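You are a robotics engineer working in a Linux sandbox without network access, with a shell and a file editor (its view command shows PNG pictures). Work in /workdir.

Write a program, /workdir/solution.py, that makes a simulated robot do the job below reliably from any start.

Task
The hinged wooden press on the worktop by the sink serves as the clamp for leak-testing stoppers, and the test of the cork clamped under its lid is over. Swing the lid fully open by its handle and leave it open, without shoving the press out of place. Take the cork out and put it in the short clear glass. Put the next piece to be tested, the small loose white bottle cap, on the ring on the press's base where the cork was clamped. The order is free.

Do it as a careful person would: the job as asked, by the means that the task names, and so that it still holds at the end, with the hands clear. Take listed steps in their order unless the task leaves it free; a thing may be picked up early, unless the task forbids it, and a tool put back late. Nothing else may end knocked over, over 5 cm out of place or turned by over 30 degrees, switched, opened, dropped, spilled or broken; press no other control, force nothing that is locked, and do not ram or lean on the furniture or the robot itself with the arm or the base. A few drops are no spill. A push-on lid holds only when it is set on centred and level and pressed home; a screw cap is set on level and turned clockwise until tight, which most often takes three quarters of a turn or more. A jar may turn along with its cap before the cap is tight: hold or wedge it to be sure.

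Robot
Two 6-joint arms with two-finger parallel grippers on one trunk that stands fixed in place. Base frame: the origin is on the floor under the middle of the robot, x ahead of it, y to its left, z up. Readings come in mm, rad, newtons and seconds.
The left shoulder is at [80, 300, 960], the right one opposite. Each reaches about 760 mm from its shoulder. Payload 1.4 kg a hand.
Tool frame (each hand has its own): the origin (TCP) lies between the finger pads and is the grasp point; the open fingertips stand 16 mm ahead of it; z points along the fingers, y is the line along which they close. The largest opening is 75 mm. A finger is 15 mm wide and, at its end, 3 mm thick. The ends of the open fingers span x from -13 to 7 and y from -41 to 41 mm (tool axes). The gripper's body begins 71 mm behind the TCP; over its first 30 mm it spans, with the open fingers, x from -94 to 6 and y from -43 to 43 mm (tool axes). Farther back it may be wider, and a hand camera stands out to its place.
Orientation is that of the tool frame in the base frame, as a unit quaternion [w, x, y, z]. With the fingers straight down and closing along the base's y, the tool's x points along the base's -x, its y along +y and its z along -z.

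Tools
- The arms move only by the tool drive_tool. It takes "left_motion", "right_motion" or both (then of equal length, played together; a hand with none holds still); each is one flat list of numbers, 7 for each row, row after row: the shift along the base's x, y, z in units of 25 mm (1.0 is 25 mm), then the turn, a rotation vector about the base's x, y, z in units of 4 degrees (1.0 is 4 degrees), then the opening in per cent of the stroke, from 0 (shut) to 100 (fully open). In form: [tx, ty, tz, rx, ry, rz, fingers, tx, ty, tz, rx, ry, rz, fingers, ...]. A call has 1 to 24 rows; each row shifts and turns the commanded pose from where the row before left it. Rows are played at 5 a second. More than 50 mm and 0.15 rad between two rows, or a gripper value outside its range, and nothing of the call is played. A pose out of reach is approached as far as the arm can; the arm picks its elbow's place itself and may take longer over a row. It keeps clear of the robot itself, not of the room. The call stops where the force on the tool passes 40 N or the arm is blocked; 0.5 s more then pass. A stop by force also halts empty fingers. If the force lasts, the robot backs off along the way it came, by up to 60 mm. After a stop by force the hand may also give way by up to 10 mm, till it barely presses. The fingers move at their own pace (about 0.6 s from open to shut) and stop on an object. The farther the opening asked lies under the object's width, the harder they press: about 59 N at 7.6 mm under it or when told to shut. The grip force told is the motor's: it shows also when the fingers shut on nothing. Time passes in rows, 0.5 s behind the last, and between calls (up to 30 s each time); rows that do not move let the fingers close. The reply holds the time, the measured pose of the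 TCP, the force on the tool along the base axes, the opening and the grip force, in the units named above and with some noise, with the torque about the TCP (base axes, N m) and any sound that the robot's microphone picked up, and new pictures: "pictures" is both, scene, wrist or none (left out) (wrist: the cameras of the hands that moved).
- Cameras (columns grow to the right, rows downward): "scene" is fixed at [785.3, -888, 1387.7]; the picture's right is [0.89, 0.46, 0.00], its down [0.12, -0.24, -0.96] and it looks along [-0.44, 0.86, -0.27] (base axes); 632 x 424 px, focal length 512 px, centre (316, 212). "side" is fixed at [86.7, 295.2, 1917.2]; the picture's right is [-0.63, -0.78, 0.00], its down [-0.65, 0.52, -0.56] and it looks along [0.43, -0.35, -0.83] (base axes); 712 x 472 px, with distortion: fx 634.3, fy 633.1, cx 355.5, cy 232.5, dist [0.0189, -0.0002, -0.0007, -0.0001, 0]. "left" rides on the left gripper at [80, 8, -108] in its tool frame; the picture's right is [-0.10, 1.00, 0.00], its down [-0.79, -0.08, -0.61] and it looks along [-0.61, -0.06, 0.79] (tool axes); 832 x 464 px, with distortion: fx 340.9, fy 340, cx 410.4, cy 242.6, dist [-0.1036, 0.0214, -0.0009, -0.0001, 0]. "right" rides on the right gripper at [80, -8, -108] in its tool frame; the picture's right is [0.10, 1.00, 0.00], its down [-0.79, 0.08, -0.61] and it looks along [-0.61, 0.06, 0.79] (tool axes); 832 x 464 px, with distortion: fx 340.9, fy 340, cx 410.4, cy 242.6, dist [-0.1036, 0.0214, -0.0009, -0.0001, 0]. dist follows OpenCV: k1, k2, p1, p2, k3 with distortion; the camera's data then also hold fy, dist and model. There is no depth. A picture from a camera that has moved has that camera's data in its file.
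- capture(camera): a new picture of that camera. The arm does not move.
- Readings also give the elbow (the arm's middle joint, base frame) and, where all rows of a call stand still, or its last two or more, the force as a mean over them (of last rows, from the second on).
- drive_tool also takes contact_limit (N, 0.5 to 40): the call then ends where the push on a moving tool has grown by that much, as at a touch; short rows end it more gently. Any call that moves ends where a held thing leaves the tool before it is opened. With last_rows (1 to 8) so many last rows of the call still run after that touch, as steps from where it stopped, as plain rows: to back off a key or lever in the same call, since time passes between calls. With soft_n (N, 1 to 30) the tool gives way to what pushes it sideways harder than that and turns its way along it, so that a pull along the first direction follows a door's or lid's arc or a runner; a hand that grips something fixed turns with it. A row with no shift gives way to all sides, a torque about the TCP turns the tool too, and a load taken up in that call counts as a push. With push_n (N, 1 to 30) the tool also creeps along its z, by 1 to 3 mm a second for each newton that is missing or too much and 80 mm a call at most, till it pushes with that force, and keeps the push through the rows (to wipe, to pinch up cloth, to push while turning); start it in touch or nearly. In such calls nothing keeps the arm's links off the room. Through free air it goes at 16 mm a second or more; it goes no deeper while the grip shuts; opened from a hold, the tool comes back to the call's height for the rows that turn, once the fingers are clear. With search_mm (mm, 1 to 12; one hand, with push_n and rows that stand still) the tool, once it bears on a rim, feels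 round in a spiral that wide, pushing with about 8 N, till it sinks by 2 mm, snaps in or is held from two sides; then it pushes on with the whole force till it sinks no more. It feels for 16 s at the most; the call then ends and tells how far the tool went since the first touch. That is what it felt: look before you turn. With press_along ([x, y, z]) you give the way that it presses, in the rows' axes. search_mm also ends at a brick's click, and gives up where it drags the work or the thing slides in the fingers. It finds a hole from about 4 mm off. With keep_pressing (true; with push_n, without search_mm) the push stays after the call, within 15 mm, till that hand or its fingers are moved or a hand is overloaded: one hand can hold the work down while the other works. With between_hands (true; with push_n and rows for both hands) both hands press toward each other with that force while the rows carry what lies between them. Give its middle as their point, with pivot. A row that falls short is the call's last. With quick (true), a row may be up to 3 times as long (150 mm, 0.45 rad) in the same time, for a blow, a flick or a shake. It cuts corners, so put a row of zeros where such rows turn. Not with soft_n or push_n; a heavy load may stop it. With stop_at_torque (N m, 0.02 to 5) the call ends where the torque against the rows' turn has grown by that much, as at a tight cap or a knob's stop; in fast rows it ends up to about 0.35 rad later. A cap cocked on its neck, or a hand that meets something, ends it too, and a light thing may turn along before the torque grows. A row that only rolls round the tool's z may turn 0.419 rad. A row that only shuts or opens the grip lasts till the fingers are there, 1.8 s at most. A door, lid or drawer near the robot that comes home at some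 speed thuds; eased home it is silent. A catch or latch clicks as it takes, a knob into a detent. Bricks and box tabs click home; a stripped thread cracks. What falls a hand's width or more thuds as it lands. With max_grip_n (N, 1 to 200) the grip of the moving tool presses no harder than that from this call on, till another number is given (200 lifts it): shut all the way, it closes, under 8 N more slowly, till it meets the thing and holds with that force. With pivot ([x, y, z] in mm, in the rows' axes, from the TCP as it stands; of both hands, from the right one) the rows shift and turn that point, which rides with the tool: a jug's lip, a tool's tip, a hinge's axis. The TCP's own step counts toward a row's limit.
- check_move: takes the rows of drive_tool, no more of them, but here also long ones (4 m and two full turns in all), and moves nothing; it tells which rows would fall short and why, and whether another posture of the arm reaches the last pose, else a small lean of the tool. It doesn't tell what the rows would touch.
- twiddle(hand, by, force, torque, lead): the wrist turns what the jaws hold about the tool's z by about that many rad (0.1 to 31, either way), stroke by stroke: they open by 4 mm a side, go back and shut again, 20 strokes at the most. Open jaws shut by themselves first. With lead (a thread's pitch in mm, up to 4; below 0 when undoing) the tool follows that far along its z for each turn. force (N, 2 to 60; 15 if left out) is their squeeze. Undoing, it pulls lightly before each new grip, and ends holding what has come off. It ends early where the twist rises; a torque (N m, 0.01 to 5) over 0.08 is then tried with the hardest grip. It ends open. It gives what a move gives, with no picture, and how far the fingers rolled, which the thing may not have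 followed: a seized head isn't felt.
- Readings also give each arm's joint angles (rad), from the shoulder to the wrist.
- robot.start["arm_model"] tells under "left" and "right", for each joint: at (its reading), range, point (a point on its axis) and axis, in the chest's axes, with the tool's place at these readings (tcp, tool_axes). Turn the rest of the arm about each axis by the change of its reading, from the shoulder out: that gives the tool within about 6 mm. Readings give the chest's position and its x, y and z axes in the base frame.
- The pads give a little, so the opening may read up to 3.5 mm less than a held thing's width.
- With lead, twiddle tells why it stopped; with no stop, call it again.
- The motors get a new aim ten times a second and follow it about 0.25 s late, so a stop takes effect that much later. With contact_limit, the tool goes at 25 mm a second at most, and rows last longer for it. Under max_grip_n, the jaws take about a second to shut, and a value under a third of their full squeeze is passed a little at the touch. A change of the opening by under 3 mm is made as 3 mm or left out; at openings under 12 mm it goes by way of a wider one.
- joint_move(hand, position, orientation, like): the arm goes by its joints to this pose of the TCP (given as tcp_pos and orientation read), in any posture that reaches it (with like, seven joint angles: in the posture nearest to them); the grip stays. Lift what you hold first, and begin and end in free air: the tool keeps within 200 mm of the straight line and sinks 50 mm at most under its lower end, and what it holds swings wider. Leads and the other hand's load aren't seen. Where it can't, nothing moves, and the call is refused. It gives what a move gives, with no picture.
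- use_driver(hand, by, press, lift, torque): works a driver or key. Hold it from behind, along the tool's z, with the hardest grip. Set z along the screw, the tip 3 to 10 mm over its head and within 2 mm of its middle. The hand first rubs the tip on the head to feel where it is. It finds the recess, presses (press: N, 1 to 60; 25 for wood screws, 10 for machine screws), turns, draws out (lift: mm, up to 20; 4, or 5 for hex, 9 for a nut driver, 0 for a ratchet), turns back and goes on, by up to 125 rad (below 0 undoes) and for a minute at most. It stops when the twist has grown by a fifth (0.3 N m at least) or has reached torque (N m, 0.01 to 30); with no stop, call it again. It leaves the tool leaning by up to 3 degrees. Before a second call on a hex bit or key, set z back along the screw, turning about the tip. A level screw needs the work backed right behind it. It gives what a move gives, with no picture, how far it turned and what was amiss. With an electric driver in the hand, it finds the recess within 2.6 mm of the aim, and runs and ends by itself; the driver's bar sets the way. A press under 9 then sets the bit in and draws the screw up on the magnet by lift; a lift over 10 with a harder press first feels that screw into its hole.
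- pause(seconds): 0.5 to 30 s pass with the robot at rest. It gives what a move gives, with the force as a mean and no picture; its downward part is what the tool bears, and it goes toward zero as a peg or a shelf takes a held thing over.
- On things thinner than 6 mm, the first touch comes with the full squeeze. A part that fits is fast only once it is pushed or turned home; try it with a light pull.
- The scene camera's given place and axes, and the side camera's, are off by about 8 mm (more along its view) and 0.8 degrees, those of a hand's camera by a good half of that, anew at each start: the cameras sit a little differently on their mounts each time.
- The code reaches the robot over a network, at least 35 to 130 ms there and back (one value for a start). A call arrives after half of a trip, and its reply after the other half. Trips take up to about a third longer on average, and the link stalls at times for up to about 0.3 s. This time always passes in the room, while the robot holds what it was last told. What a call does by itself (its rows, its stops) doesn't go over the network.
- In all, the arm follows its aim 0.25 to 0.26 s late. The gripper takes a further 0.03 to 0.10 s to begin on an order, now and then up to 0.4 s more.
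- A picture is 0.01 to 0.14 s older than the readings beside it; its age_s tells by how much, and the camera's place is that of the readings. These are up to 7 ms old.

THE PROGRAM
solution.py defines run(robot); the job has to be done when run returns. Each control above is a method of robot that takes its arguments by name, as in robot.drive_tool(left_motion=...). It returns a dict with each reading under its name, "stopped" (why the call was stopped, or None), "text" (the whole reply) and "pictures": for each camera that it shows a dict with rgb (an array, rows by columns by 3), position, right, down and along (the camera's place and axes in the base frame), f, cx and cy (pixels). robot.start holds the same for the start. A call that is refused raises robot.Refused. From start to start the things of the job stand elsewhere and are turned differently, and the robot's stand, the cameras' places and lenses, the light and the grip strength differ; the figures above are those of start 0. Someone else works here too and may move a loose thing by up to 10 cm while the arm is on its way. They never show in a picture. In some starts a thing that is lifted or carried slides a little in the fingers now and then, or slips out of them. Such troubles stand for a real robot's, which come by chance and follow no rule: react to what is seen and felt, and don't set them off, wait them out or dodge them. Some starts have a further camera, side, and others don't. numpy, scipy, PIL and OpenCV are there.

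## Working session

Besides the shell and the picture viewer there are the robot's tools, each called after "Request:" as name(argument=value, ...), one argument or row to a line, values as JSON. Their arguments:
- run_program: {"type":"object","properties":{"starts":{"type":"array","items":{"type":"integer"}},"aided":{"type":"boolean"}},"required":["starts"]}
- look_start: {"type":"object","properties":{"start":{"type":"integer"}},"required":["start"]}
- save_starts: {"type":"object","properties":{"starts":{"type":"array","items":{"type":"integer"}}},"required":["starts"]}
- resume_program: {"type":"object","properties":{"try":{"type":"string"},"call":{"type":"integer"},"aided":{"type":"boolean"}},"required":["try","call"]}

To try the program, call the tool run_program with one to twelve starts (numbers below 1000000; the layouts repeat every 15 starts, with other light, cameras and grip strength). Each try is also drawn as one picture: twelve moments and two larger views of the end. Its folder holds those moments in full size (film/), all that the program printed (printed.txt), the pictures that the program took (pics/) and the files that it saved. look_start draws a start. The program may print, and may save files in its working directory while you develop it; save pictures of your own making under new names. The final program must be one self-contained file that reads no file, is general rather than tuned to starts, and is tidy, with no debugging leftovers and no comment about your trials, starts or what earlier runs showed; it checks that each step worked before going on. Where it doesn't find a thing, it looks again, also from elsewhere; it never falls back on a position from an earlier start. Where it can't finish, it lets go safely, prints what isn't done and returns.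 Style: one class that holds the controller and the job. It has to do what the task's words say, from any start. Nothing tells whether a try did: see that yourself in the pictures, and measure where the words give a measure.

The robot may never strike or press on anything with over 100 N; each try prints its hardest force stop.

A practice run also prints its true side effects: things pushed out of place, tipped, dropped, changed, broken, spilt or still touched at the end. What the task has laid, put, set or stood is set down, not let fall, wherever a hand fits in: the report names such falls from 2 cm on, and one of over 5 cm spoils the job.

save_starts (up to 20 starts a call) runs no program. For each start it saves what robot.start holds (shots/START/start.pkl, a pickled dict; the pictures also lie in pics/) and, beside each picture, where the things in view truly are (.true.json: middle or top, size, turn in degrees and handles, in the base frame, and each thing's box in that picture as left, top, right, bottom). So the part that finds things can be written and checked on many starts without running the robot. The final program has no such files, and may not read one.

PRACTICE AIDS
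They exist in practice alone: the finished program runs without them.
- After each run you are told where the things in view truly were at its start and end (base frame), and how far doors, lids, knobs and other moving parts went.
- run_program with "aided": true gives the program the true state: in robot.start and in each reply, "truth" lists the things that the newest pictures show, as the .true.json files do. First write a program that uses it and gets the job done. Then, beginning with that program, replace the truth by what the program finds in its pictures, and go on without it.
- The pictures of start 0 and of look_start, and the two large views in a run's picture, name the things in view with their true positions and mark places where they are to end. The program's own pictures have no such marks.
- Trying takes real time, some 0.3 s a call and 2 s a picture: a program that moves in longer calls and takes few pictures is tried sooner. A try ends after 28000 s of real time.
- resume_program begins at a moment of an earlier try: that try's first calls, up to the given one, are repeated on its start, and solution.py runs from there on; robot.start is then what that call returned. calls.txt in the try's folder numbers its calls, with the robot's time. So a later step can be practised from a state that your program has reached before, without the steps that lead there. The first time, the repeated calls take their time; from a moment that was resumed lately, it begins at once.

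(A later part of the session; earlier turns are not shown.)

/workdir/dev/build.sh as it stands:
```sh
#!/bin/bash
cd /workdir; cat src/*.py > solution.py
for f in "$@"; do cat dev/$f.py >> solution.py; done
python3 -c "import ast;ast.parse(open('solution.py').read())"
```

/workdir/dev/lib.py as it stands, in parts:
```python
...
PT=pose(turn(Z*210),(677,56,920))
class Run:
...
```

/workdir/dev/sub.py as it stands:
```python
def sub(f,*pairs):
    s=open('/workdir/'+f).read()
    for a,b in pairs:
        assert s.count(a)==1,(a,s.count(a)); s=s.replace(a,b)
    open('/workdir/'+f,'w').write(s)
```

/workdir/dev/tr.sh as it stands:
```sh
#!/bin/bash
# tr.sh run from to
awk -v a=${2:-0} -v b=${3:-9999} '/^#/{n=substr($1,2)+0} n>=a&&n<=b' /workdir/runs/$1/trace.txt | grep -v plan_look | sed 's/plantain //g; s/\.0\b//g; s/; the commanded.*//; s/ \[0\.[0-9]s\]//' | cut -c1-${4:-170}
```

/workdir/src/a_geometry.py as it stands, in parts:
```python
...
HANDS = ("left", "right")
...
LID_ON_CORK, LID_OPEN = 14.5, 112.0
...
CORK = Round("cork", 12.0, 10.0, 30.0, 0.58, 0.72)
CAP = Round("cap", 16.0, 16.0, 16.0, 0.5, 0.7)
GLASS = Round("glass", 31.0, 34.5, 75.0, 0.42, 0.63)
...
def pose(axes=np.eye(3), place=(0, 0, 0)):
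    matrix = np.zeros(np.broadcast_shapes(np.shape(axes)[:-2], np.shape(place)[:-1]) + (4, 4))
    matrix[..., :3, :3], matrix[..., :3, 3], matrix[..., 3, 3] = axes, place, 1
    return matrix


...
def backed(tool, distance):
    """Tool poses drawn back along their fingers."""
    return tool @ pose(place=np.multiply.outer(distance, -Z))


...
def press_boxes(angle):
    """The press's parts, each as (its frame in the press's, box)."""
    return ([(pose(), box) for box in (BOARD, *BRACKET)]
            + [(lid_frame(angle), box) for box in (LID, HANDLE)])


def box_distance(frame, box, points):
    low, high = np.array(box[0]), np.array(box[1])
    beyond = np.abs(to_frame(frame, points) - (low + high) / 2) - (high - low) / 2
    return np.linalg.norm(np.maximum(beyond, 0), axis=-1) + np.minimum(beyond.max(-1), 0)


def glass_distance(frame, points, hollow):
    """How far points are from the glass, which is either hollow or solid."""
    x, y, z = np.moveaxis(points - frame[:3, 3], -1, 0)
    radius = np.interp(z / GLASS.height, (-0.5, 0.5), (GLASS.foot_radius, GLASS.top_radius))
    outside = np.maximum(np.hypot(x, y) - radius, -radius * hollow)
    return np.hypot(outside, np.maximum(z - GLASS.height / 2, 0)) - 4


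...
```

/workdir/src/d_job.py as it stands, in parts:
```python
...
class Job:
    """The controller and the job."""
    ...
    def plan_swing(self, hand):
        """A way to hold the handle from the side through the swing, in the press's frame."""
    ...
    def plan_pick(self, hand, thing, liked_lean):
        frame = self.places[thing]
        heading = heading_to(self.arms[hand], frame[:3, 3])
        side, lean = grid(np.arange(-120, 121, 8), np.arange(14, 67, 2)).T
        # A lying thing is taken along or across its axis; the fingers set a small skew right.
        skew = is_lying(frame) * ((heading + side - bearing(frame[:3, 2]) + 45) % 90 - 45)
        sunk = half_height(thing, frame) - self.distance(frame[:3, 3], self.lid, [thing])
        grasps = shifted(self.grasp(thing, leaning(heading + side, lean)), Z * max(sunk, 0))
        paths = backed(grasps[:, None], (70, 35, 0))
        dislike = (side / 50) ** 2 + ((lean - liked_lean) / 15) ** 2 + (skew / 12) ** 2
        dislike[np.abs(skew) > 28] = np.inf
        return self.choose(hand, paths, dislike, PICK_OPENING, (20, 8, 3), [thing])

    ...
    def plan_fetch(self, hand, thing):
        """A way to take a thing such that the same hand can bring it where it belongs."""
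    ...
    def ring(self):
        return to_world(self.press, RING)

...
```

Request:
run_program(
  starts=[71,73,74,75,76,77,78,79],
  aided=true,
)

```text
start 71: the program ran to its end; ended at 222 s after 113 calls; force stops 0; side effects: none; picture: runs/021_start71/film.png
truly, at the start (base frame, mm): plantain press lid middle [591.0, 6.0, 994.0], turned to 14.5 degrees (shut 0.0, open 112.0); bottle cork middle [597.0, 10.0, 963.0], turned -90.0 degrees; rum glass middle [441.0, 224.0, 958.0], turned 109.0 degrees; lid middle [520.0, -250.0, 928.0], turned -90.0 degrees; ring on the plantain press top [597.0, 10.0, 948.0], turned 120.0 degrees; cutlery cupboard left drawer middle [519.0, 230.0, 765.0], slid to 0.0 (shut 0.0, open 420.0); plantain press middle [562.0, -11.0, 948.0], turned -60.0 degrees
truly, at the end (base frame, mm): plantain press lid middle [720.0, 81.0, 1050.0], turned to 112.0 degrees (shut 0.0, open 112.0); rum glass middle [441.0, 224.0, 958.0], turned 109.0 degrees; lid middle [597.0, 11.0, 956.0], turned -65.0 degrees; ring on the plantain press top [597.0, 10.0, 948.0], turned 120.0 degrees; plantain press middle [562.0, -11.0, 948.0], turned -60.0 degrees; cutlery cupboard right drawer middle [519.0, -214.0, 765.0], slid to 0.0 (shut 0.0, open 420.0); cutlery cupboard left drawer middle [519.0, 230.0, 765.0], slid to 0.0 (shut 0.0, open 420.0)
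truly, parts that move: plantain press lid turns from 0 (shut) to 112 (open) degrees: 14.5 at the start, 14.5 to 112 on the way, 112 at the end; cutlery cupboard left drawer slides from 0 (shut) to 420 (open) mm: 0 at the start, 0 to 0 on the way, 0 at the end; cutlery cupboard right drawer slides from 0 (shut) to 420 (open) mm: 0 at the start, 0 to 0 on the way, 0 at the end; spray bottle trigger turns from 0 (shut) to 20 (open) degrees: -0 at the start, -0 to -0 on the way, -0 at the end
DROP cork [507.9, 135.0, 1040.5]
Setback: the cork slipped out of the fingers
DROP cap [556.6, -26.4, 1002.6]
Setback: the cap slipped out of the fingers
Done.
mount [87. 93.] time 221.8 calls 114

start 73: the program ran to its end; ended at 233 s after 109 calls; force stops 0; side effects: none; picture: runs/021_start73/film.png
truly, at the start (base frame, mm): plantain press lid middle [591.0, 6.0, 994.0], turned to 14.5 degrees (shut 0.0, open 112.0); bottle cork middle [597.0, 10.0, 963.0], turned -90.0 degrees; rum glass middle [386.0, 262.0, 958.0], turned 63.0 degrees; lid middle [520.0, -250.0, 928.0], turned -90.0 degrees; ring on the plantain press top [597.0, 10.0, 948.0], turned 120.0 degrees; cutlery cupboard left drawer middle [519.0, 230.0, 765.0], slid to 0.0 (shut 0.0, open 420.0); plantain press middle [562.0, -11.0, 948.0], turned -60.0 degrees
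truly, at the end (base frame, mm): plantain press lid middle [720.0, 81.0, 1050.0], turned to 112.0 degrees (shut 0.0, open 112.0); rum glass middle [386.0, 262.0, 958.0], turned 63.0 degrees; lid middle [599.0, 11.0, 956.0], turned 131.0 degrees; ring on the plantain press top [597.0, 10.0, 948.0], turned 120.0 degrees; plantain press middle [562.0, -10.0, 948.0], turned -60.0 degrees; cutlery cupboard left drawer middle [519.0, 230.0, 765.0], slid to 0.0 (shut 0.0, open 420.0); cutlery cupboard right drawer middle [519.0, -214.0, 765.0], slid to 0.0 (shut 0.0, open 420.0)
truly, parts that move: plantain press lid turns from 0 (shut) to 112 (open) degrees: 14.5 at the start, 14.5 to 112 on the way, 112 at the end; cutlery cupboard left drawer slides from 0 (shut) to 420 (open) mm: 0 at the start, 0 to 0 on the way, 0 at the end; cutlery cupboard right drawer slides from 0 (shut) to 420 (open) mm: 0 at the start, 0 to 0 on the way, 0 at the end; spray bottle trigger turns from 0 (shut) to 20 (open) degrees: -0 at the start, -0 to -0 on the way, -0 at the end
DROP cork [517.8, 114.4, 1016.9]
Setback: the cork slipped out of the fingers
DROP cap [557.1, -52.7, 1007.7]
Setback: the cap slipped out of the fingers
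Done.
mount [89. 92.] time 233.3 calls 110

start 74: the program ran to its end; ended at 217 s after 112 calls; force stops 0; side effects: none; picture: runs/021_start74/film.png
truly, at the start (base frame, mm): plantain press lid middle [591.0, 6.0, 994.0], turned to 14.5 degrees (shut 0.0, open 112.0); bottle cork middle [597.0, 10.0, 963.0], turned -90.0 degrees; rum glass middle [561.0, 257.0, 958.0], turned 0.0 degrees; lid middle [520.0, -250.0, 928.0], turned -90.0 degrees; ring on the plantain press top [597.0, 10.0, 948.0], turned 120.0 degrees; cutlery cupboard left drawer middle [519.0, 230.0, 765.0], slid to 0.0 (shut 0.0, open 420.0); plantain press middle [562.0, -11.0, 948.0], turned -60.0 degrees
truly, at the end (base frame, mm): plantain press lid middle [720.0, 81.0, 1050.0], turned to 112.0 degrees (shut 0.0, open 112.0); bottle cork middle [576.0, 256.0, 940.0], turned -95.0 degrees; rum glass middle [564.0, 258.0, 958.0], turned -1.0 degrees; lid middle [598.0, 12.0, 956.0], turned -82.0 degrees; ring on the plantain press top [597.0, 10.0, 948.0], turned 120.0 degrees; plantain press middle [562.0, -11.0, 948.0], turned -60.0 degrees; cutlery cupboard left drawer middle [519.0, 230.0, 765.0], slid to 0.0 (shut 0.0, open 420.0); cutlery cupboard right drawer middle [519.0, -214.0, 765.0], slid to 0.0 (shut 0.0, open 420.0)
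truly, parts that move: plantain press lid turns from 0 (shut) to 112 (open) degrees: 14.5 at the start, 14.5 to 112 on the way, 112 at the end; cutlery cupboard left drawer slides from 0 (shut) to 420 (open) mm: 0 at the start, 0 to 0 on the way, 0 at the end; cutlery cupboard right drawer slides from 0 (shut) to 420 (open) mm: 0 at the start, 0 to 0 on the way, 0 at the end; spray bottle trigger turns from 0 (shut) to 20 (open) degrees: -0 at the start, -0 to -0 on the way, -0 at the end
DROP cork [567.1, 229.3, 1059.0]
Setback: the cork slipped out of the fingers
DROP cap [546.4, -99.1, 1003.1]
Setback: the cap slipped out of the fingers
Done.
mount [83. 93.] time 216.6 calls 113

start 75: the program ran to its end; ended at 234 s after 110 calls; force stops 0; side effects: none; picture: runs/021_start75/film.png
truly, at the start (base frame, mm): plantain press lid middle [591.0, 6.0, 994.0], turned to 14.5 degrees (shut 0.0, open 112.0); bottle cork middle [597.0, 10.0, 963.0], turned -90.0 degrees; rum glass middle [385.0, 236.0, 958.0], turned -137.0 degrees; lid middle [520.0, -250.0, 928.0], turned -90.0 degrees; ring on the plantain press top [597.0, 10.0, 948.0], turned 120.0 degrees; cutlery cupboard left drawer middle [519.0, 230.0, 765.0], slid to 0.0 (shut 0.0, open 420.0); plantain press middle [562.0, -11.0, 948.0], turned -60.0 degrees
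truly, at the end (base frame, mm): plantain press lid middle [720.0, 81.0, 1050.0], turned to 112.0 degrees (shut 0.0, open 112.0); rum glass middle [385.0, 236.0, 958.0], turned -137.0 degrees; lid middle [594.0, 12.0, 956.0], turned -71.0 degrees; ring on the plantain press top [597.0, 10.0, 948.0], turned 120.0 degrees; plantain press middle [562.0, -10.0, 948.0], turned -60.0 degrees; cutlery cupboard left drawer middle [519.0, 230.0, 765.0], slid to 0.0 (shut 0.0, open 420.0)
truly, parts that move: plantain press lid turns from 0 (shut) to 112 (open) degrees: 14.5 at the start, 14.5 to 112 on the way, 112 at the end; cutlery cupboard left drawer slides from 0 (shut) to 420 (open) mm: 0 at the start, 0 to 0 on the way, 0 at the end; cutlery cupboard right drawer slides from 0 (shut) to 420 (open) mm: 0 at the start, 0 to 0 on the way, 0 at the end; spray bottle trigger turns from 0 (shut) to 20 (open) degrees: -0 at the start, -0 to -0 on the way, -0 at the end
DROP cork [393.3, 229.4, 1045.0]
Setback: the cork slipped out of the fingers
DROP cap [563.1, -36.1, 992.9]
Setback: the cap slipped out of the fingers
Done.
mount [82. 93.] time 234.2 calls 111

start 76: the program ran to its end; ended at 884 s after 268 calls; force stops 0; side effects: rum glass tipped; rum glass was pushed out of place; picture: runs/021_start76/film.png
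truly, at the start (base frame, mm): plantain press lid middle [591.0, 6.0, 994.0], turned to 14.5 degrees (shut 0.0, open 112.0); bottle cork middle [597.0, 10.0, 963.0], turned -90.0 degrees; rum glass middle [495.0, 265.0, 958.0], turned -39.0 degrees; lid middle [520.0, -250.0, 928.0], turned -90.0 degrees; ring on the plantain press top [597.0, 10.0, 948.0], turned 120.0 degrees; cutlery cupboard left drawer middle [519.0, 230.0, 765.0], slid to 0.0 (shut 0.0, open 420.0); plantain press middle [562.0, -11.0, 948.0], turned -60.0 degrees
truly, at the end (base frame, mm): plantain press lid middle [720.0, 81.0, 1050.0], turned to 112.0 degrees (shut 0.0, open 112.0); bottle cork middle [512.0, -39.0, 963.0], turned -100.0 degrees; rum glass middle [522.0, 263.0, 953.0], turned -96.0 degrees; lid middle [599.0, 9.0, 956.0], turned 20.0 degrees; ring on the plantain press top [597.0, 10.0, 948.0], turned 120.0 degrees; plantain press middle [562.0, -10.0, 948.0], turned -60.0 degrees; cutlery cupboard left drawer middle [519.0, 230.0, 765.0], slid to 0.0 (shut 0.0, open 420.0); cutlery cupboard right drawer middle [519.0, -214.0, 765.0], slid to 0.0 (shut 0.0, open 420.0)
truly, parts that move: plantain press lid turns from 0 (shut) to 112 (open) degrees: 14.5 at the start, 14.5 to 112 on the way, 112 at the end; cutlery cupboard left drawer slides from 0 (shut) to 420 (open) mm: 0 at the start, 0 to 0 on the way, 0 at the end; cutlery cupboard right drawer slides from 0 (shut) to 420 (open) mm: 0 at the start, 0 to 0 on the way, 0 at the end; spray bottle trigger turns from 0 (shut) to 20 (open) degrees: -0 at the start, -0 to -0 on the way, -0 at the end
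DROP cork [499.1, 249.5, 1065.9]
Setback: the cork slipped out of the fingers
Setback: the cork is not where it was
Setback: no hand can take the cork
Setback: the cork is not where it was
Setback: the cork is now on the press's base, for the other hand
Setback: the cork is now on the press's base, for the other hand
Setback: the cork is now on the press's base, for the other hand
DROP cap [543.3, -124.7, 1016.2]
Setback: the cap slipped out of the fingers
Not done: the cork is not in the glass
mount [87. 93.] time 884.1 calls 269

start 77: the program ran to its end; ended at 211 s after 110 calls; force stops 0; side effects: none; picture: runs/021_start77/film.png
truly, at the start (base frame, mm): plantain press lid middle [591.0, 6.0, 994.0], turned to 14.5 degrees (shut 0.0, open 112.0); bottle cork middle [597.0, 10.0, 963.0], turned -90.0 degrees; rum glass middle [531.0, 257.0, 958.0], turned -16.0 degrees; lid middle [520.0, -250.0, 928.0], turned -90.0 degrees; ring on the plantain press top [597.0, 10.0, 948.0], turned 120.0 degrees; cutlery cupboard left drawer middle [519.0, 230.0, 765.0], slid to 0.0 (shut 0.0, open 420.0); plantain press middle [562.0, -11.0, 948.0], turned -60.0 degrees
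truly, at the end (base frame, mm): plantain press lid middle [720.0, 81.0, 1050.0], turned to 112.0 degrees (shut 0.0, open 112.0); bottle cork middle [540.0, 258.0, 944.0], turned 10.0 degrees; rum glass middle [531.0, 257.0, 958.0], turned -17.0 degrees; lid middle [598.0, 11.0, 956.0], turned -66.0 degrees; ring on the plantain press top [597.0, 10.0, 948.0], turned 120.0 degrees; plantain press middle [562.0, -11.0, 948.0], turned -60.0 degrees; cutlery cupboard left drawer middle [519.0, 230.0, 765.0], slid to 0.0 (shut 0.0, open 420.0); cutlery cupboard right drawer middle [519.0, -214.0, 765.0], slid to 0.0 (shut 0.0, open 420.0)
truly, parts that move: plantain press lid turns from 0 (shut) to 112 (open) degrees: 14.5 at the start, 14.5 to 112 on the way, 112 at the end; cutlery cupboard left drawer slides from 0 (shut) to 420 (open) mm: 0 at the start, 0 to 0 on the way, 0 at the end; cutlery cupboard right drawer slides from 0 (shut) to 420 (open) mm: 0 at the start, 0 to 0 on the way, 0 at the end; spray bottle trigger turns from 0 (shut) to 20 (open) degrees: -0 at the start, -0 to -0 on the way, -0 at the end
DROP cork [552.9, 171.8, 1045.8]
Setback: the cork slipped out of the fingers
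DROP cap [509.0, -197.6, 988.5]
Setback: the cap slipped out of the fingers
Done.
mount [88. 94.] time 210.7 calls 111

start 78: the program ran to its end; ended at 158 s after 83 calls; force stops 0; side effects: none; picture: runs/021_start78/film.png
truly, at the start (base frame, mm): plantain press lid middle [591.0, 6.0, 994.0], turned to 14.5 degrees (shut 0.0, open 112.0); bottle cork middle [597.0, 10.0, 963.0], turned -90.0 degrees; rum glass middle [379.0, 270.0, 958.0], turned -54.0 degrees; lid middle [520.0, -250.0, 928.0], turned -90.0 degrees; ring on the plantain press top [597.0, 10.0, 948.0], turned 120.0 degrees; cutlery cupboard left drawer middle [519.0, 230.0, 765.0], slid to 0.0 (shut 0.0, open 420.0); plantain press middle [562.0, -11.0, 948.0], turned -60.0 degrees
truly, at the end (base frame, mm): plantain press lid middle [720.0, 81.0, 1050.0], turned to 112.0 degrees (shut 0.0, open 112.0); bottle cork middle [391.0, 259.0, 944.0], turned -71.0 degrees; rum glass middle [379.0, 270.0, 958.0], turned -54.0 degrees; lid middle [598.0, 9.0, 956.0], turned -63.0 degrees; ring on the plantain press top [597.0, 10.0, 948.0], turned 120.0 degrees; plantain press middle [562.0, -11.0, 948.0], turned -60.0 degrees; cutlery cupboard right drawer middle [519.0, -214.0, 765.0], slid to 0.0 (shut 0.0, open 420.0); cutlery cupboard left drawer middle [519.0, 230.0, 765.0], slid to 0.0 (shut 0.0, open 420.0)
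truly, parts that move: plantain press lid turns from 0 (shut) to 112 (open) degrees: 14.5 at the start, 14.5 to 112 on the way, 112 at the end; cutlery cupboard left drawer slides from 0 (shut) to 420 (open) mm: 0 at the start, 0 to 0 on the way, 0 at the end; cutlery cupboard right drawer slides from 0 (shut) to 420 (open) mm: 0 at the start, 0 to 0 on the way, 0 at the end; spray bottle trigger turns from 0 (shut) to 20 (open) degrees: -0 at the start, -0 to -0 on the way, -0 at the end
DROP cork [379.5, 271.7, 1046.7]
Setback: the cork slipped out of the fingers
DROP cap [562.8, -17.3, 1008.2]
Setback: the cap slipped out of the fingers
Done.
mount [91. 93.] time 158.4 calls 84

start 79: the program ran to its end; ended at 214 s after 107 calls; force stops 0; side effects: none; picture: runs/021_start79/film.png
truly, at the start (base frame, mm): plantain press lid middle [591.0, 6.0, 994.0], turned to 14.5 degrees (shut 0.0, open 112.0); bottle cork middle [597.0, 10.0, 963.0], turned -90.0 degrees; rum glass middle [427.0, 268.0, 958.0], turned -54.0 degrees; lid middle [520.0, -250.0, 928.0], turned -90.0 degrees; ring on the plantain press top [597.0, 10.0, 948.0], turned 120.0 degrees; cutlery cupboard left drawer middle [519.0, 230.0, 765.0], slid to 0.0 (shut 0.0, open 420.0); plantain press middle [562.0, -11.0, 948.0], turned -60.0 degrees
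truly, at the end (base frame, mm): plantain press lid middle [720.0, 81.0, 1050.0], turned to 112.0 degrees (shut 0.0, open 112.0); rum glass middle [427.0, 268.0, 958.0], turned -54.0 degrees; lid middle [596.0, 10.0, 956.0], turned -67.0 degrees; ring on the plantain press top [597.0, 10.0, 948.0], turned 120.0 degrees; plantain press middle [562.0, -11.0, 948.0], turned -60.0 degrees; cutlery cupboard left drawer middle [519.0, 230.0, 765.0], slid to 0.0 (shut 0.0, open 420.0); cutlery cupboard right drawer middle [519.0, -214.0, 765.0], slid to 0.0 (shut 0.0, open 420.0)
truly, parts that move: plantain press lid turns from 0 (shut) to 112 (open) degrees: 14.5 at the start, 14.5 to 112 on the way, 112 at the end; cutlery cupboard left drawer slides from 0 (shut) to 420 (open) mm: 0 at the start, 0 to 0 on the way, 0 at the end; cutlery cupboard right drawer slides from 0 (shut) to 420 (open) mm: 0 at the start, 0 to 0 on the way, 0 at the end; spray bottle trigger turns from 0 (shut) to 20 (open) degrees: -0 at the start, -0 to -0 on the way, -0 at the end
DROP cork [541.2, 71.7, 1012.0]
Setback: the cork slipped out of the fingers
DROP cap [529.4, -154.4, 1014.1]
Setback: the cap slipped out of the fingers
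Done.
mount [83. 93.] time 214.1 calls 108
```

```bash
cd /workdir/dev; ./tr.sh 021_start76 34 100 190 | grep -v "sight_press\|plan_into" | head -90
```

```text
#34 t67 left rows 1 pos [586.6, -0.9, 1002.7] F [-1.4, 1.1, 0.3] open 21.4 18.8  
#35 t69 left rows 7 pos [542.9, 22.4, 1047.9] F [6.1, -3.4, 1.8] open 21.4 18.9   err [ 0.1 -0.  -3.8]
#36 t73.3 left rows 13 pos [499.9, 249.4, 1062.9] F [-1.7, -0.1, -3.4] open 41.3 0  
#37 t75.9 left rows 1 pos [499.1, 249.5, 1065.9] F [1.4, 0.4, -0.2] open 0 21  
#39 t79.4 left rows 5 pos [406.4, 264.5, 1123.7] F [5.6, -0.6, 5.5] open 74.9 0.1  
#40 capture left {'bottle cork': ([506, 221, 935], 0)}
    sight glass #40 score 0.92 seen 1.00 at [493.6 269.1 957.1] up 1 yaw 175
    cork_in_glass False
#41 t81.2 left rows 2 pos [430.7, 262.5, 1085.2] F [-2.8, -0.2, -2.3] open 74.9 0.1  
#42 capture left 
    scan True cork #42 score 0.73 seen 1.00 at [503.  223.9 934. ] up 1 yaw 160.8 [0.73, 0.61, 0.6] [16.4s]
    plan_pick left cost 5.81 goal [501.3 230.  956.9] lean 22 head -74
    plan_pick right cost inf goal [501.4 228.4 956.8] lean 14 head -70
#43 t105.3 left rows 16 pos [518.2, 251.1, 1041.1] F [-9.5, -0.9, -7.2] open 59.8 0.1  
#44 capture left 
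    scan False cork none []
    sight cork #44 score 0.68 seen 1.00 at [500.1 223.8 931.6] up 1 yaw 159.6 [1.0s]
#45 t108.4 left rows 5 pos [489.7, 241.7, 1013.6] F [2.6, 1.1, 4.2] open 59.8 0.1   err [-11.3   0.5  11.3]
#46 capture left {'bottle cork': ([506, 220, 935], 1), 'rum glass': ([485, 257, 964], 16)}
    scan False cork none []
    sight cork none [1.0s]
#47 t112 left rows 7 pos [477.5, 269.6, 1068.7] F [8.6, 0.4, 4.2] open 59.8 0.1   err [ -4.9   0.5 -11.5]
#48 t116 left rows 16 pos [408.8, 272.1, 1119.5] F [0.4, 1, -0.7] open 74.9 0.1  
#49 capture left {'bottle cork': ([507, 218, 935], 0), 'rum glass': ([496, 261, 958], 0)}
    sight glass #49 score 0.86 seen 1.00 at [494.8 264.2 957. ] up 1 yaw 175
    cork_in_glass False
#50 t117.8 left rows 2 pos [430.4, 262, 1087.7] F [-1.1, 0.7, -1.2] open 74.9 0  
#51 capture left 
    scan True cork none [] [15.6s]
#52 t136.8 left rows 10 pos [429.1, 199.5, 1082.7] F [-6.8, 4, -5.3] open 74.9 0.1  
#53 capture left 
    scan True cork #53 score 0.68 seen 1.00 at [504.1 220.4 935.5] up 1 yaw -159.2 [0.68] [15.7s]
#54 t157.7 left rows 19 pos [440.6, 319.2, 1083.5] F [1.9, 0.1, 1.7] open 74.9 0  
#55 capture left 
    scan True cork none [] [15.0s]
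#56 t175.9 left rows 9 pos [375.8, 253.8, 1092.4] F [3.5, -0.1, 3.7] open 74.9 0  
#57 capture left 
    scan True cork #57 score 0.72 seen 1.00 at [504.3 220.1 934.6] up 1 yaw 164.8 [0.72] [15.7s]
    plan_pick left cost inf goal [507.4 223.8 958.6] lean 14 head -130
    plan_pick right cost inf goal [502.7 224.7 958.6] lean 14 head -71
    plan_pick left cost inf goal [507.4 223.8 958.6] lean 14 head -130
    plan_pick right cost inf goal [502.7 224.7 958.6] lean 14 head -71
#58 t197.3 left rows 3 pos [410.4, 264.1, 1122.8] F [-2.9, -0.6, -2.9] open 74.9 0.1  
#59 capture left 
    sight glass #59 score 0.89 seen 1.00 at [494.1 264.1 957. ] up 1 yaw 175
    cork_in_glass False
#60 t199.3 left rows 2 pos [433.2, 261.8, 1090.2] F [-6.3, -0.1, -5.3] open 74.9 0  
#61 capture left 
    scan True cork none [] [15.1s]
#62 t217.7 left rows 10 pos [429.9, 202.9, 1082.5] F [-3.6, 2.3, -4.4] open 74.9 0.1  
#63 capture left 
    scan True cork #63 score 0.63 seen 1.00 at [503.8 220.1 935.6] up 1 yaw -160 [0.63, 0.63] [14.9s]
#64 t237.8 left rows 19 pos [440.2, 319.7, 1082.4] F [-3.7, -3.4, -3.7] open 74.9 0.2  
#65 capture left 
    scan True cork none [] [14.5s]
#66 t255.1 left rows 9 pos [377.4, 253.1, 1093.5] F [4, 0.2, 1.1] open 74.9 0.1  
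#67 capture left 
    scan True cork #67 score 0.59 seen 1.00 at [505.4 219.8 934.3] up 1 yaw 164.7 [0.59] [15.1s]
#68 t272.4 left rows 7 pos [524.2, 251, 1078.2] F [-6.5, 0, -4.3] open 74.9 0.1  
#69 capture left 
    scan True cork none [] [14.8s]
#70 t290.3 left rows 9 pos [378, 406.9, 1094.8] F [0.1, -1, -2.1] open 74.9 0  
#71 capture left 
    scan True cork none [] [15.0s]
#72 t309.3 left rows 13 pos [367.8, 111.4, 1088.5] F [1.4, 0.2, 2.3] open 74.9 0  
#73 capture left 
    scan True cork #73 score 0.72 seen 1.00 at [504.  220.  933.9] up 1 yaw -173.7 [0.72, 0.61] [14.4s]
    plan_pick left cost 5.40 goal [502.3 226.1 957.7] lean 22 head -74
    plan_pick right cost inf goal [502.4 224.5 957.6] lean 14 head -70
#74 t330 left rows 11 pos [512.8, 239.5, 1039.4] F [-7.5, -0.6, -5.3] open 59.8 0  
#75 capture left 
    scan False cork #75 score 0.63 seen 1.00 at [691.1  93.4 933. ] up 1 yaw 127.2 [0.63]
    sight cork #75 score 0.67 seen 1.00 at [504.9 219.6 930.8] up 1 yaw -174.4 [1.0s]
#76 t332.9 left rows 4 pos [501.8, 238.1, 1022.2] F [6.3, 0, 6.9] open 59.8 0.3   err [-0.2  0.5 19.3]
#77 capture left 
    sight cork #77 score 0.74 seen 1.00 at [506.3 218.5 929.5] up 1 yaw -174.8
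#78 t335.1 left rows 5 pos [506.7, 223, 968.3] F [0.2, 0.2, 0.7] open 59.8 0.6   err [-0.5 -0.6 -7. ]
#79 capture left {'bottle cork': ([504, 198, 935], 0), 'rum glass': ([495, 257, 959], 73)}
    scan False cork none []
    sight cork none
#80 t338.2 left rows 8 pos [515.2, 250.2, 1040.2] F [-7.8, -1.3, -6.1] open 59.8 0   err [16.7 -0.   5.6]
#81 t342.2 left rows 16 pos [396.4, 267.2, 1115.3] F [3.3, -0.1, 3.4] open 74.9 0  
#82 capture left {'rum glass': ([510, 253, 954], 87)}
    scan False glass #82 score 0.47 seen 1.00 at [663.4 219.1 957.6] up 1 yaw 169 [0.47]
    sight glass none
#83 t344.4 left rows 2 pos [427.6, 264.7, 1087.8] F [-6.1, -0.2, -4.8] open 74.9 0  
#84 capture left 
    scan False glass #84 score 0.46 seen 1.00 at [656.8 225.8 957.8] up 1 yaw 169.6 [0.46]
#85 t348.1 left rows 10 pos [427.4, 204.8, 1082.6] F [-3.2, 2.5, -2.9] open 74.9 0.1  
#86 capture left 
```

```bash
cd /workdir/dev; python3 - <<'EOF'
from sub import sub
sub('src/a_geometry.py',
('''    """How far points are from the glass, which is either hollow or solid."""
''','''    """How far points are from the glass: hollow to reach into, else solid and with a margin."""
'''),
('''np.maximum(z - GLASS.height / 2, 0)) - 4
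''','''np.maximum(z - GLASS.height / 2, 0)) - (4 if hollow else 14)
'''))
sub('src/d_job.py',
('''        paths = backed(grasps[:, None], (70, 35, 0))
''','''        paths = backed(grasps[:, None], (70, 45, 20, 0))
'''),
('PICK_OPENING, (20, 8, 3), [thing])','PICK_OPENING, (20, 10, 6, 3), [thing])'))
EOF
cat > t30.py <<'EOF'
# which plans exist for glasses anywhere near the press
from lib import *
R=Run('021_start79'); start=dict(R.log[0][2]); start['pictures']={c:{**p,'rgb':cv2.imdecode(p['rgb'],1)} for c,p in start['pictures'].items()}
job=Job(SimpleNamespace(start=start)); job.press=PT
print(job.arms['left'].low, job.arms['left'].high)
for y in (330,280,230,190,160,130,110):
    line=''
    for x in (360,410,460,510,560,610,660):
        g=pose(place=(x,y,957.5))
        if min(box_distance(PT@f,b,np.array([x,y,935.])) for f,b in press_boxes(14.5))<40: line+='        (press)       |'; continue
        job.places={GLASS:g,CAP:pose(place=(520,-250,928))}; job.lid=LID_ON_CORK
        sw=min((job.plan_swing(h) for h in HANDS),key=lambda p:p.cost)
        job.lid=LID_OPEN; job.places[CORK]=pose(place=job.ring()+15*Z)
        f=min((job.plan_fetch(h,CORK) for h in HANDS),key=lambda p:p.cost); del job.places[CORK]
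        c=min((job.plan_fetch(h,CAP) for h in HANDS),key=lambda p:p.cost)
        line+=f' {sw.hand[0]}{sw.cost:5.1f} {f.hand[0]}{f.cost:5.1f} {c.hand[0]}{c.cost:5.1f} |'
    print(y,line,flush=True)
EOF
OMP_NUM_THREADS=1 timeout 570 python3 t30.py
```

```text
[-148.   -88.    27.7  -88.     2.  -118. ] [173. 118. 175.  88. 178. 118.]
330  l  0.7 l  4.1 r  0.4 | l  0.7 l  4.1 r  0.4 | l  0.7 l  4.1 r  0.4 | l  0.7 l  4.2 r  0.4 | l  0.7 l  4.7 r  0.4 | l  0.7 l  5.1 r  0.4 | l  0.7 l  5.8 r  0.4 |
280  l  0.7 l  4.1 r  0.4 | l  0.7 l  4.1 r  0.4 | l  0.7 l  4.1 r  0.4 | l  0.7 l  4.2 r  0.4 | l  0.7 l  4.7 r  0.4 | l  0.7 l  5.1 r  0.4 | l  0.7 l  5.8 r  0.4 |
230  l  0.7 l  4.1 r  0.4 | l  0.7 l  4.1 r  0.4 | l  0.7 l  4.1 r  0.4 | l  0.7 l  4.3 r  0.4 | l  0.7 l  4.7 r  0.4 | l  0.7 l  5.2 r  0.4 | l  0.7 l  5.9 r  0.4 |
190  l  0.7 l  4.1 r  0.4 | l  0.7 l  4.1 r  0.4 | l  0.7 l  4.1 r  0.4 | l  0.7 l  4.4 r  0.4 | l  0.7 l  4.8 r  0.4 | l  0.7 l  5.3 r  0.4 | l  0.7 l  6.1 r  0.4 |
160  l  0.7 l  4.1 r  0.4 | l  0.7 l  4.1 r  0.4 | l  0.7 l  4.2 r  0.4 | l  0.7 l  4.4 r  0.4 | l  0.7 l  4.9 r  0.4 | l  0.7 l  5.3 r  0.4 |        (press)       |
130  l  0.7 l  4.1 r  0.4 | l  0.7 l  4.2 r  0.4 | l  0.8 l  4.3 r  0.4 | l  0.8 l  4.5 r  0.4 | l  0.7 l  4.9 r  0.4 |        (press)       |        (press)       |
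110  l  0.8 l  4.1 r  0.4 | l  0.8 l  4.4 r  0.4 | l  0.9 l  4.6 r  0.4 | l  0.9 l  4.7 r  0.4 | l  0.7 l  5.8 r  0.4 |        (press)       |        (press)       |
```

```bash
cd /workdir/dev; ./build.sh; python3 lint.py; cd ..; sed -n 1,150p solution.py; grep -n -B3 -A3 "^# ----" solution.py | sed -n 1,60p; tail -5 solution.py; grep -n "open(\|truth\|pickle\|import " solution.py
```

```text
unused globals ['run']
unused methods []
unknown self attrs set()
unused methods ['__init__']
unknown self attrs set()
long []
"""Swing the press open, move its cork into the glass and set the white cap on the ring.

Things are found by laying their outlines over the pictures. Lengths are in mm, angles in
degrees, and poses are 4 x 4 matrices in the robot's base frame.
"""
import contextlib
import copy
import itertools
from collections import namedtuple
from functools import partial
from types import SimpleNamespace

import cv2
import numpy as np
from scipy.interpolate import interp1d
from scipy.spatial.transform import Rotation

X, Y, Z = np.eye(3)
HANDS = ("left", "right")
WORKTOP = 920.0
WORK_AREA = np.array([(325, -620), (760, 620)])

# The press's frame lies on the worktop under the middle of the hinge, x towards the handle.
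# The lid's frame lies in the hinge. A box is (low corner, high corner, radius of its edges).
BOARD = ((24, -59, 0), (282, 59, 28), 2)
BRACKET = (((-16, -60, 0), (26.5, 60, 35), 2), ((-16, 61, 0), (27, 69, 56), 3),
           ((-16, -69, 0), (27, -61, 56), 3))
LID = ((3, -59.5, 1), (171, 59.5, 21.5), 2)
HANDLE = ((167, -13, 4.5), (290, 13, 21.5), 3)
HINGE = np.array([0.0, 0.0, 36.0])
RING, RING_RADIUS = np.array([92.0, 0.0, 28.0]), 42.0
SPARE_SPOT = np.array([190.0, 0.0, 28.0])
LID_ON_CORK, LID_OPEN = 14.5, 112.0

# A match's score is the share of an outline that meets edges in the picture.
KEPT_PRESS, FOUND_PRESS, SURE_PRESS = 0.47, 0.55, 0.68

# Round things have their frame in the middle, z along the axis.
Round = namedtuple("Round", "name foot_radius top_radius height least_score sure_score")
CORK = Round("cork", 12.0, 10.0, 30.0, 0.58, 0.72)
CAP = Round("cap", 16.0, 16.0, 16.0, 0.5, 0.7)
GLASS = Round("glass", 31.0, 34.5, 75.0, 0.42, 0.63)
GLASS_BOX, GLASS_FLOOR = ((-30, -30, -38), (30, 30, 38), 0), 9.0

# The two edges of a finger that its camera sees: tool x, y outward from the pad, tool z.
FINGER_FRONT = np.array([(5.5, 0, 16), (5.5, 2.9, 15.8), (5.2, 4.7, 5), (4.8, 7.5, -8),
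                         (5.5, 11.8, -22), (5.2, 18.5, -36), (6.5, 22.1, -50)])
FINGER_BACK = np.array([(-8.9, 0.6, 15), (-17, 0.5, 5), (-27.9, 1, -8), (-41.7, 2, -22),
                        (-52.9, 2.5, -36)])
FINGERTIP, FINGER_CORNER = np.array([-2.0, 0.0, 12.0]), FINGER_FRONT[0]
STROKE, PICK_OPENING, HANDLE_OPENING = 75.0, 60.0, 46.0
JOINT_PLAY = np.array([0.17, 0.65, 0.5, 0.45, 0.3, 0.25])  # what friction holds each back by
HANDLE_GRIP, CARRY_GRIP = 4, 20  # newtons
ATTEMPTS = 7

# What an outline looks like: any step, wood against something else, a thin line, a dark inside.
STEP, WOOD, LINE, DARK = range(4)

Outline = namedtuple("Outline", "points tangents outward kinds")
Match = namedtuple("Match", "frame view score seen")
Plan = namedtuple("Plan", "cost hand path")
Hold = namedtuple("Hold", "hand thing frame width")


# ---- geometry ----

def unit(v):
    return v / np.maximum(np.linalg.norm(v, axis=-1, keepdims=True), 1e-9)


def turn(degrees):
    """The matrix of a rotation vector, or a stack of them."""
    flat = Rotation.from_rotvec(np.reshape(degrees, (-1, 3)), degrees=True)
    return flat.as_matrix().reshape(np.shape(degrees) + (3,))


def about(axis, degrees):
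    return turn(np.multiply.outer(degrees, axis))


def turn_between(start, end):
    """The rotation vector that takes one set of axes to another."""
    return Rotation.from_matrix(end @ np.swapaxes(start, -1, -2)).as_rotvec(degrees=True)


def squared(axes):
    """The true rotation nearest to rounded axes."""
    return Rotation.from_matrix(axes).as_matrix()


def bearing(vector):
    return np.degrees(np.arctan2(vector[..., 1], vector[..., 0]))


def pose(axes=np.eye(3), place=(0, 0, 0)):
    matrix = np.zeros(np.broadcast_shapes(np.shape(axes)[:-2], np.shape(place)[:-1]) + (4, 4))
    matrix[..., :3, :3], matrix[..., :3, 3], matrix[..., 3, 3] = axes, place, 1
    return matrix


def shifted(frame, by):
    return pose(frame[..., :3, :3], frame[..., :3, 3] + by)


def backed(tool, distance):
    """Tool poses drawn back along their fingers."""
    return tool @ pose(place=np.multiply.outer(distance, -Z))


def steps_between(poses):
    """The shifts and the turns that lead from each pose to the next."""
    return np.diff(poses[:, :3, 3], axis=0), turn_between(poses[:-1, :3, :3], poses[1:, :3, :3])


def to_world(frame, points):
    """Points of a frame in the base frame; a stack of frames gives a stack of point sets."""
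    place = frame[:3, 3] if frame.ndim == 2 else frame[..., None, :3, 3]
    return points @ np.swapaxes(frame[..., :3, :3], -1, -2) + place


def to_frame(frame, points):
    return to_world(np.linalg.inv(frame), points)


def grid(*axes):
    return np.stack(np.meshgrid(*axes, indexing="ij"), -1).reshape(-1, len(axes)).astype(float)


def search_spots(hint=None):
    """Spots on the worktop to look at, each with a side to look from; a hint comes first."""
    spots = grid((430, 620), (250, -250, 80, -80, 420, -420), [WORKTOP])
    if hint is None:
        return [(spot, 0) for spot in spots]
    spots = sorted(spots, key=lambda spot: np.linalg.norm(spot - hint))
    return [(np.r_[hint[:2], WORKTOP], side) for side in (0, 70, -70)] + [(s, 0) for s in spots]


def leaning(heading, lean):
    """Tool axes with the fingers leaning from straight down towards a heading."""
    return about(Z, heading) @ about(-Y, lean) @ np.diag([-1.0, 1.0, -1.0])


def lid_frame(angle):
    return pose(about(-Y, angle), HINGE)


def press_boxes(angle):
    """The press's parts, each as (its frame in the press's, box)."""
    return ([(pose(), box) for box in (BOARD, *BRACKET)]
            + [(lid_frame(angle), box) for box in (LID, HANDLE)])
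62-Hold = namedtuple("Hold", "hand thing frame width")
63-
64-
65:# ---- geometry ----
66-
67-def unit(v):
68-    return v / np.maximum(np.linalg.norm(v, axis=-1, keepdims=True), 1e-9)
--
183-    return np.where(leave > np.maximum(enter, 0), enter, np.inf)
184-
185-
186:# ---- outlines ----
187-
188-def join(outlines):
189-    return Outline(*(np.concatenate(field) for field in zip(*outlines)))
--
273-
274-
275-
276:# ---- pictures ----
277-
278-def make_view(picture):
279-    """A picture with its camera's pose, the doubt about that, and a mask of its open part."""
--
543-    return np.mean(np.any(near & (np.abs(normals @ across.T) > 0.9), 1))
544-
545-
546:# ---- arms ----
547-
548-def make_arm(start, hand):
549-    """An arm's geometry, and what is known of the errors in its joints' readings."""
        print("Not done: " + "; ".join(undone) if undone else "Done.")


def run(robot):
    Job(robot).run()
6:import contextlib
7:import copy
8:import itertools
9:from collections import namedtuple
10:from functools import partial
11:from types import SimpleNamespace
13:import cv2
14:import numpy as np
15:from scipy.interpolate import interp1d
16:from scipy.spatial.transform import Rotation
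```

```bash
cd /workdir/dev; python3 - <<'EOF'
from sub import sub
sub('src/a_geometry.py',('(325, -620)','(295, -620)'))
s=open('/workdir/src/a_geometry.py').read().rstrip('\n')+'\n\n'; open('/workdir/src/a_geometry.py','w').write(s)
EOF
./build.sh; python3 lint.py; cd ..; python3 - <<'EOF'
import re
s=open('solution.py').read(); print('triple blanks',len(re.findall(r'\n\n\n\n',s)), 'trailing ws',len(re.findall(r' \n',s)))
EOF
cp -r src dev/src_v5; cp solution.py dev/solution_v5.py; md5sum solution.py
```

```text
unused globals ['run']
unused methods []
unknown self attrs set()
unused methods ['__init__']
unknown self attrs set()
long []
triple blanks 0 trailing ws 0
b2a1336621a81e2468d43d2315ee9cbd  solution.py
```

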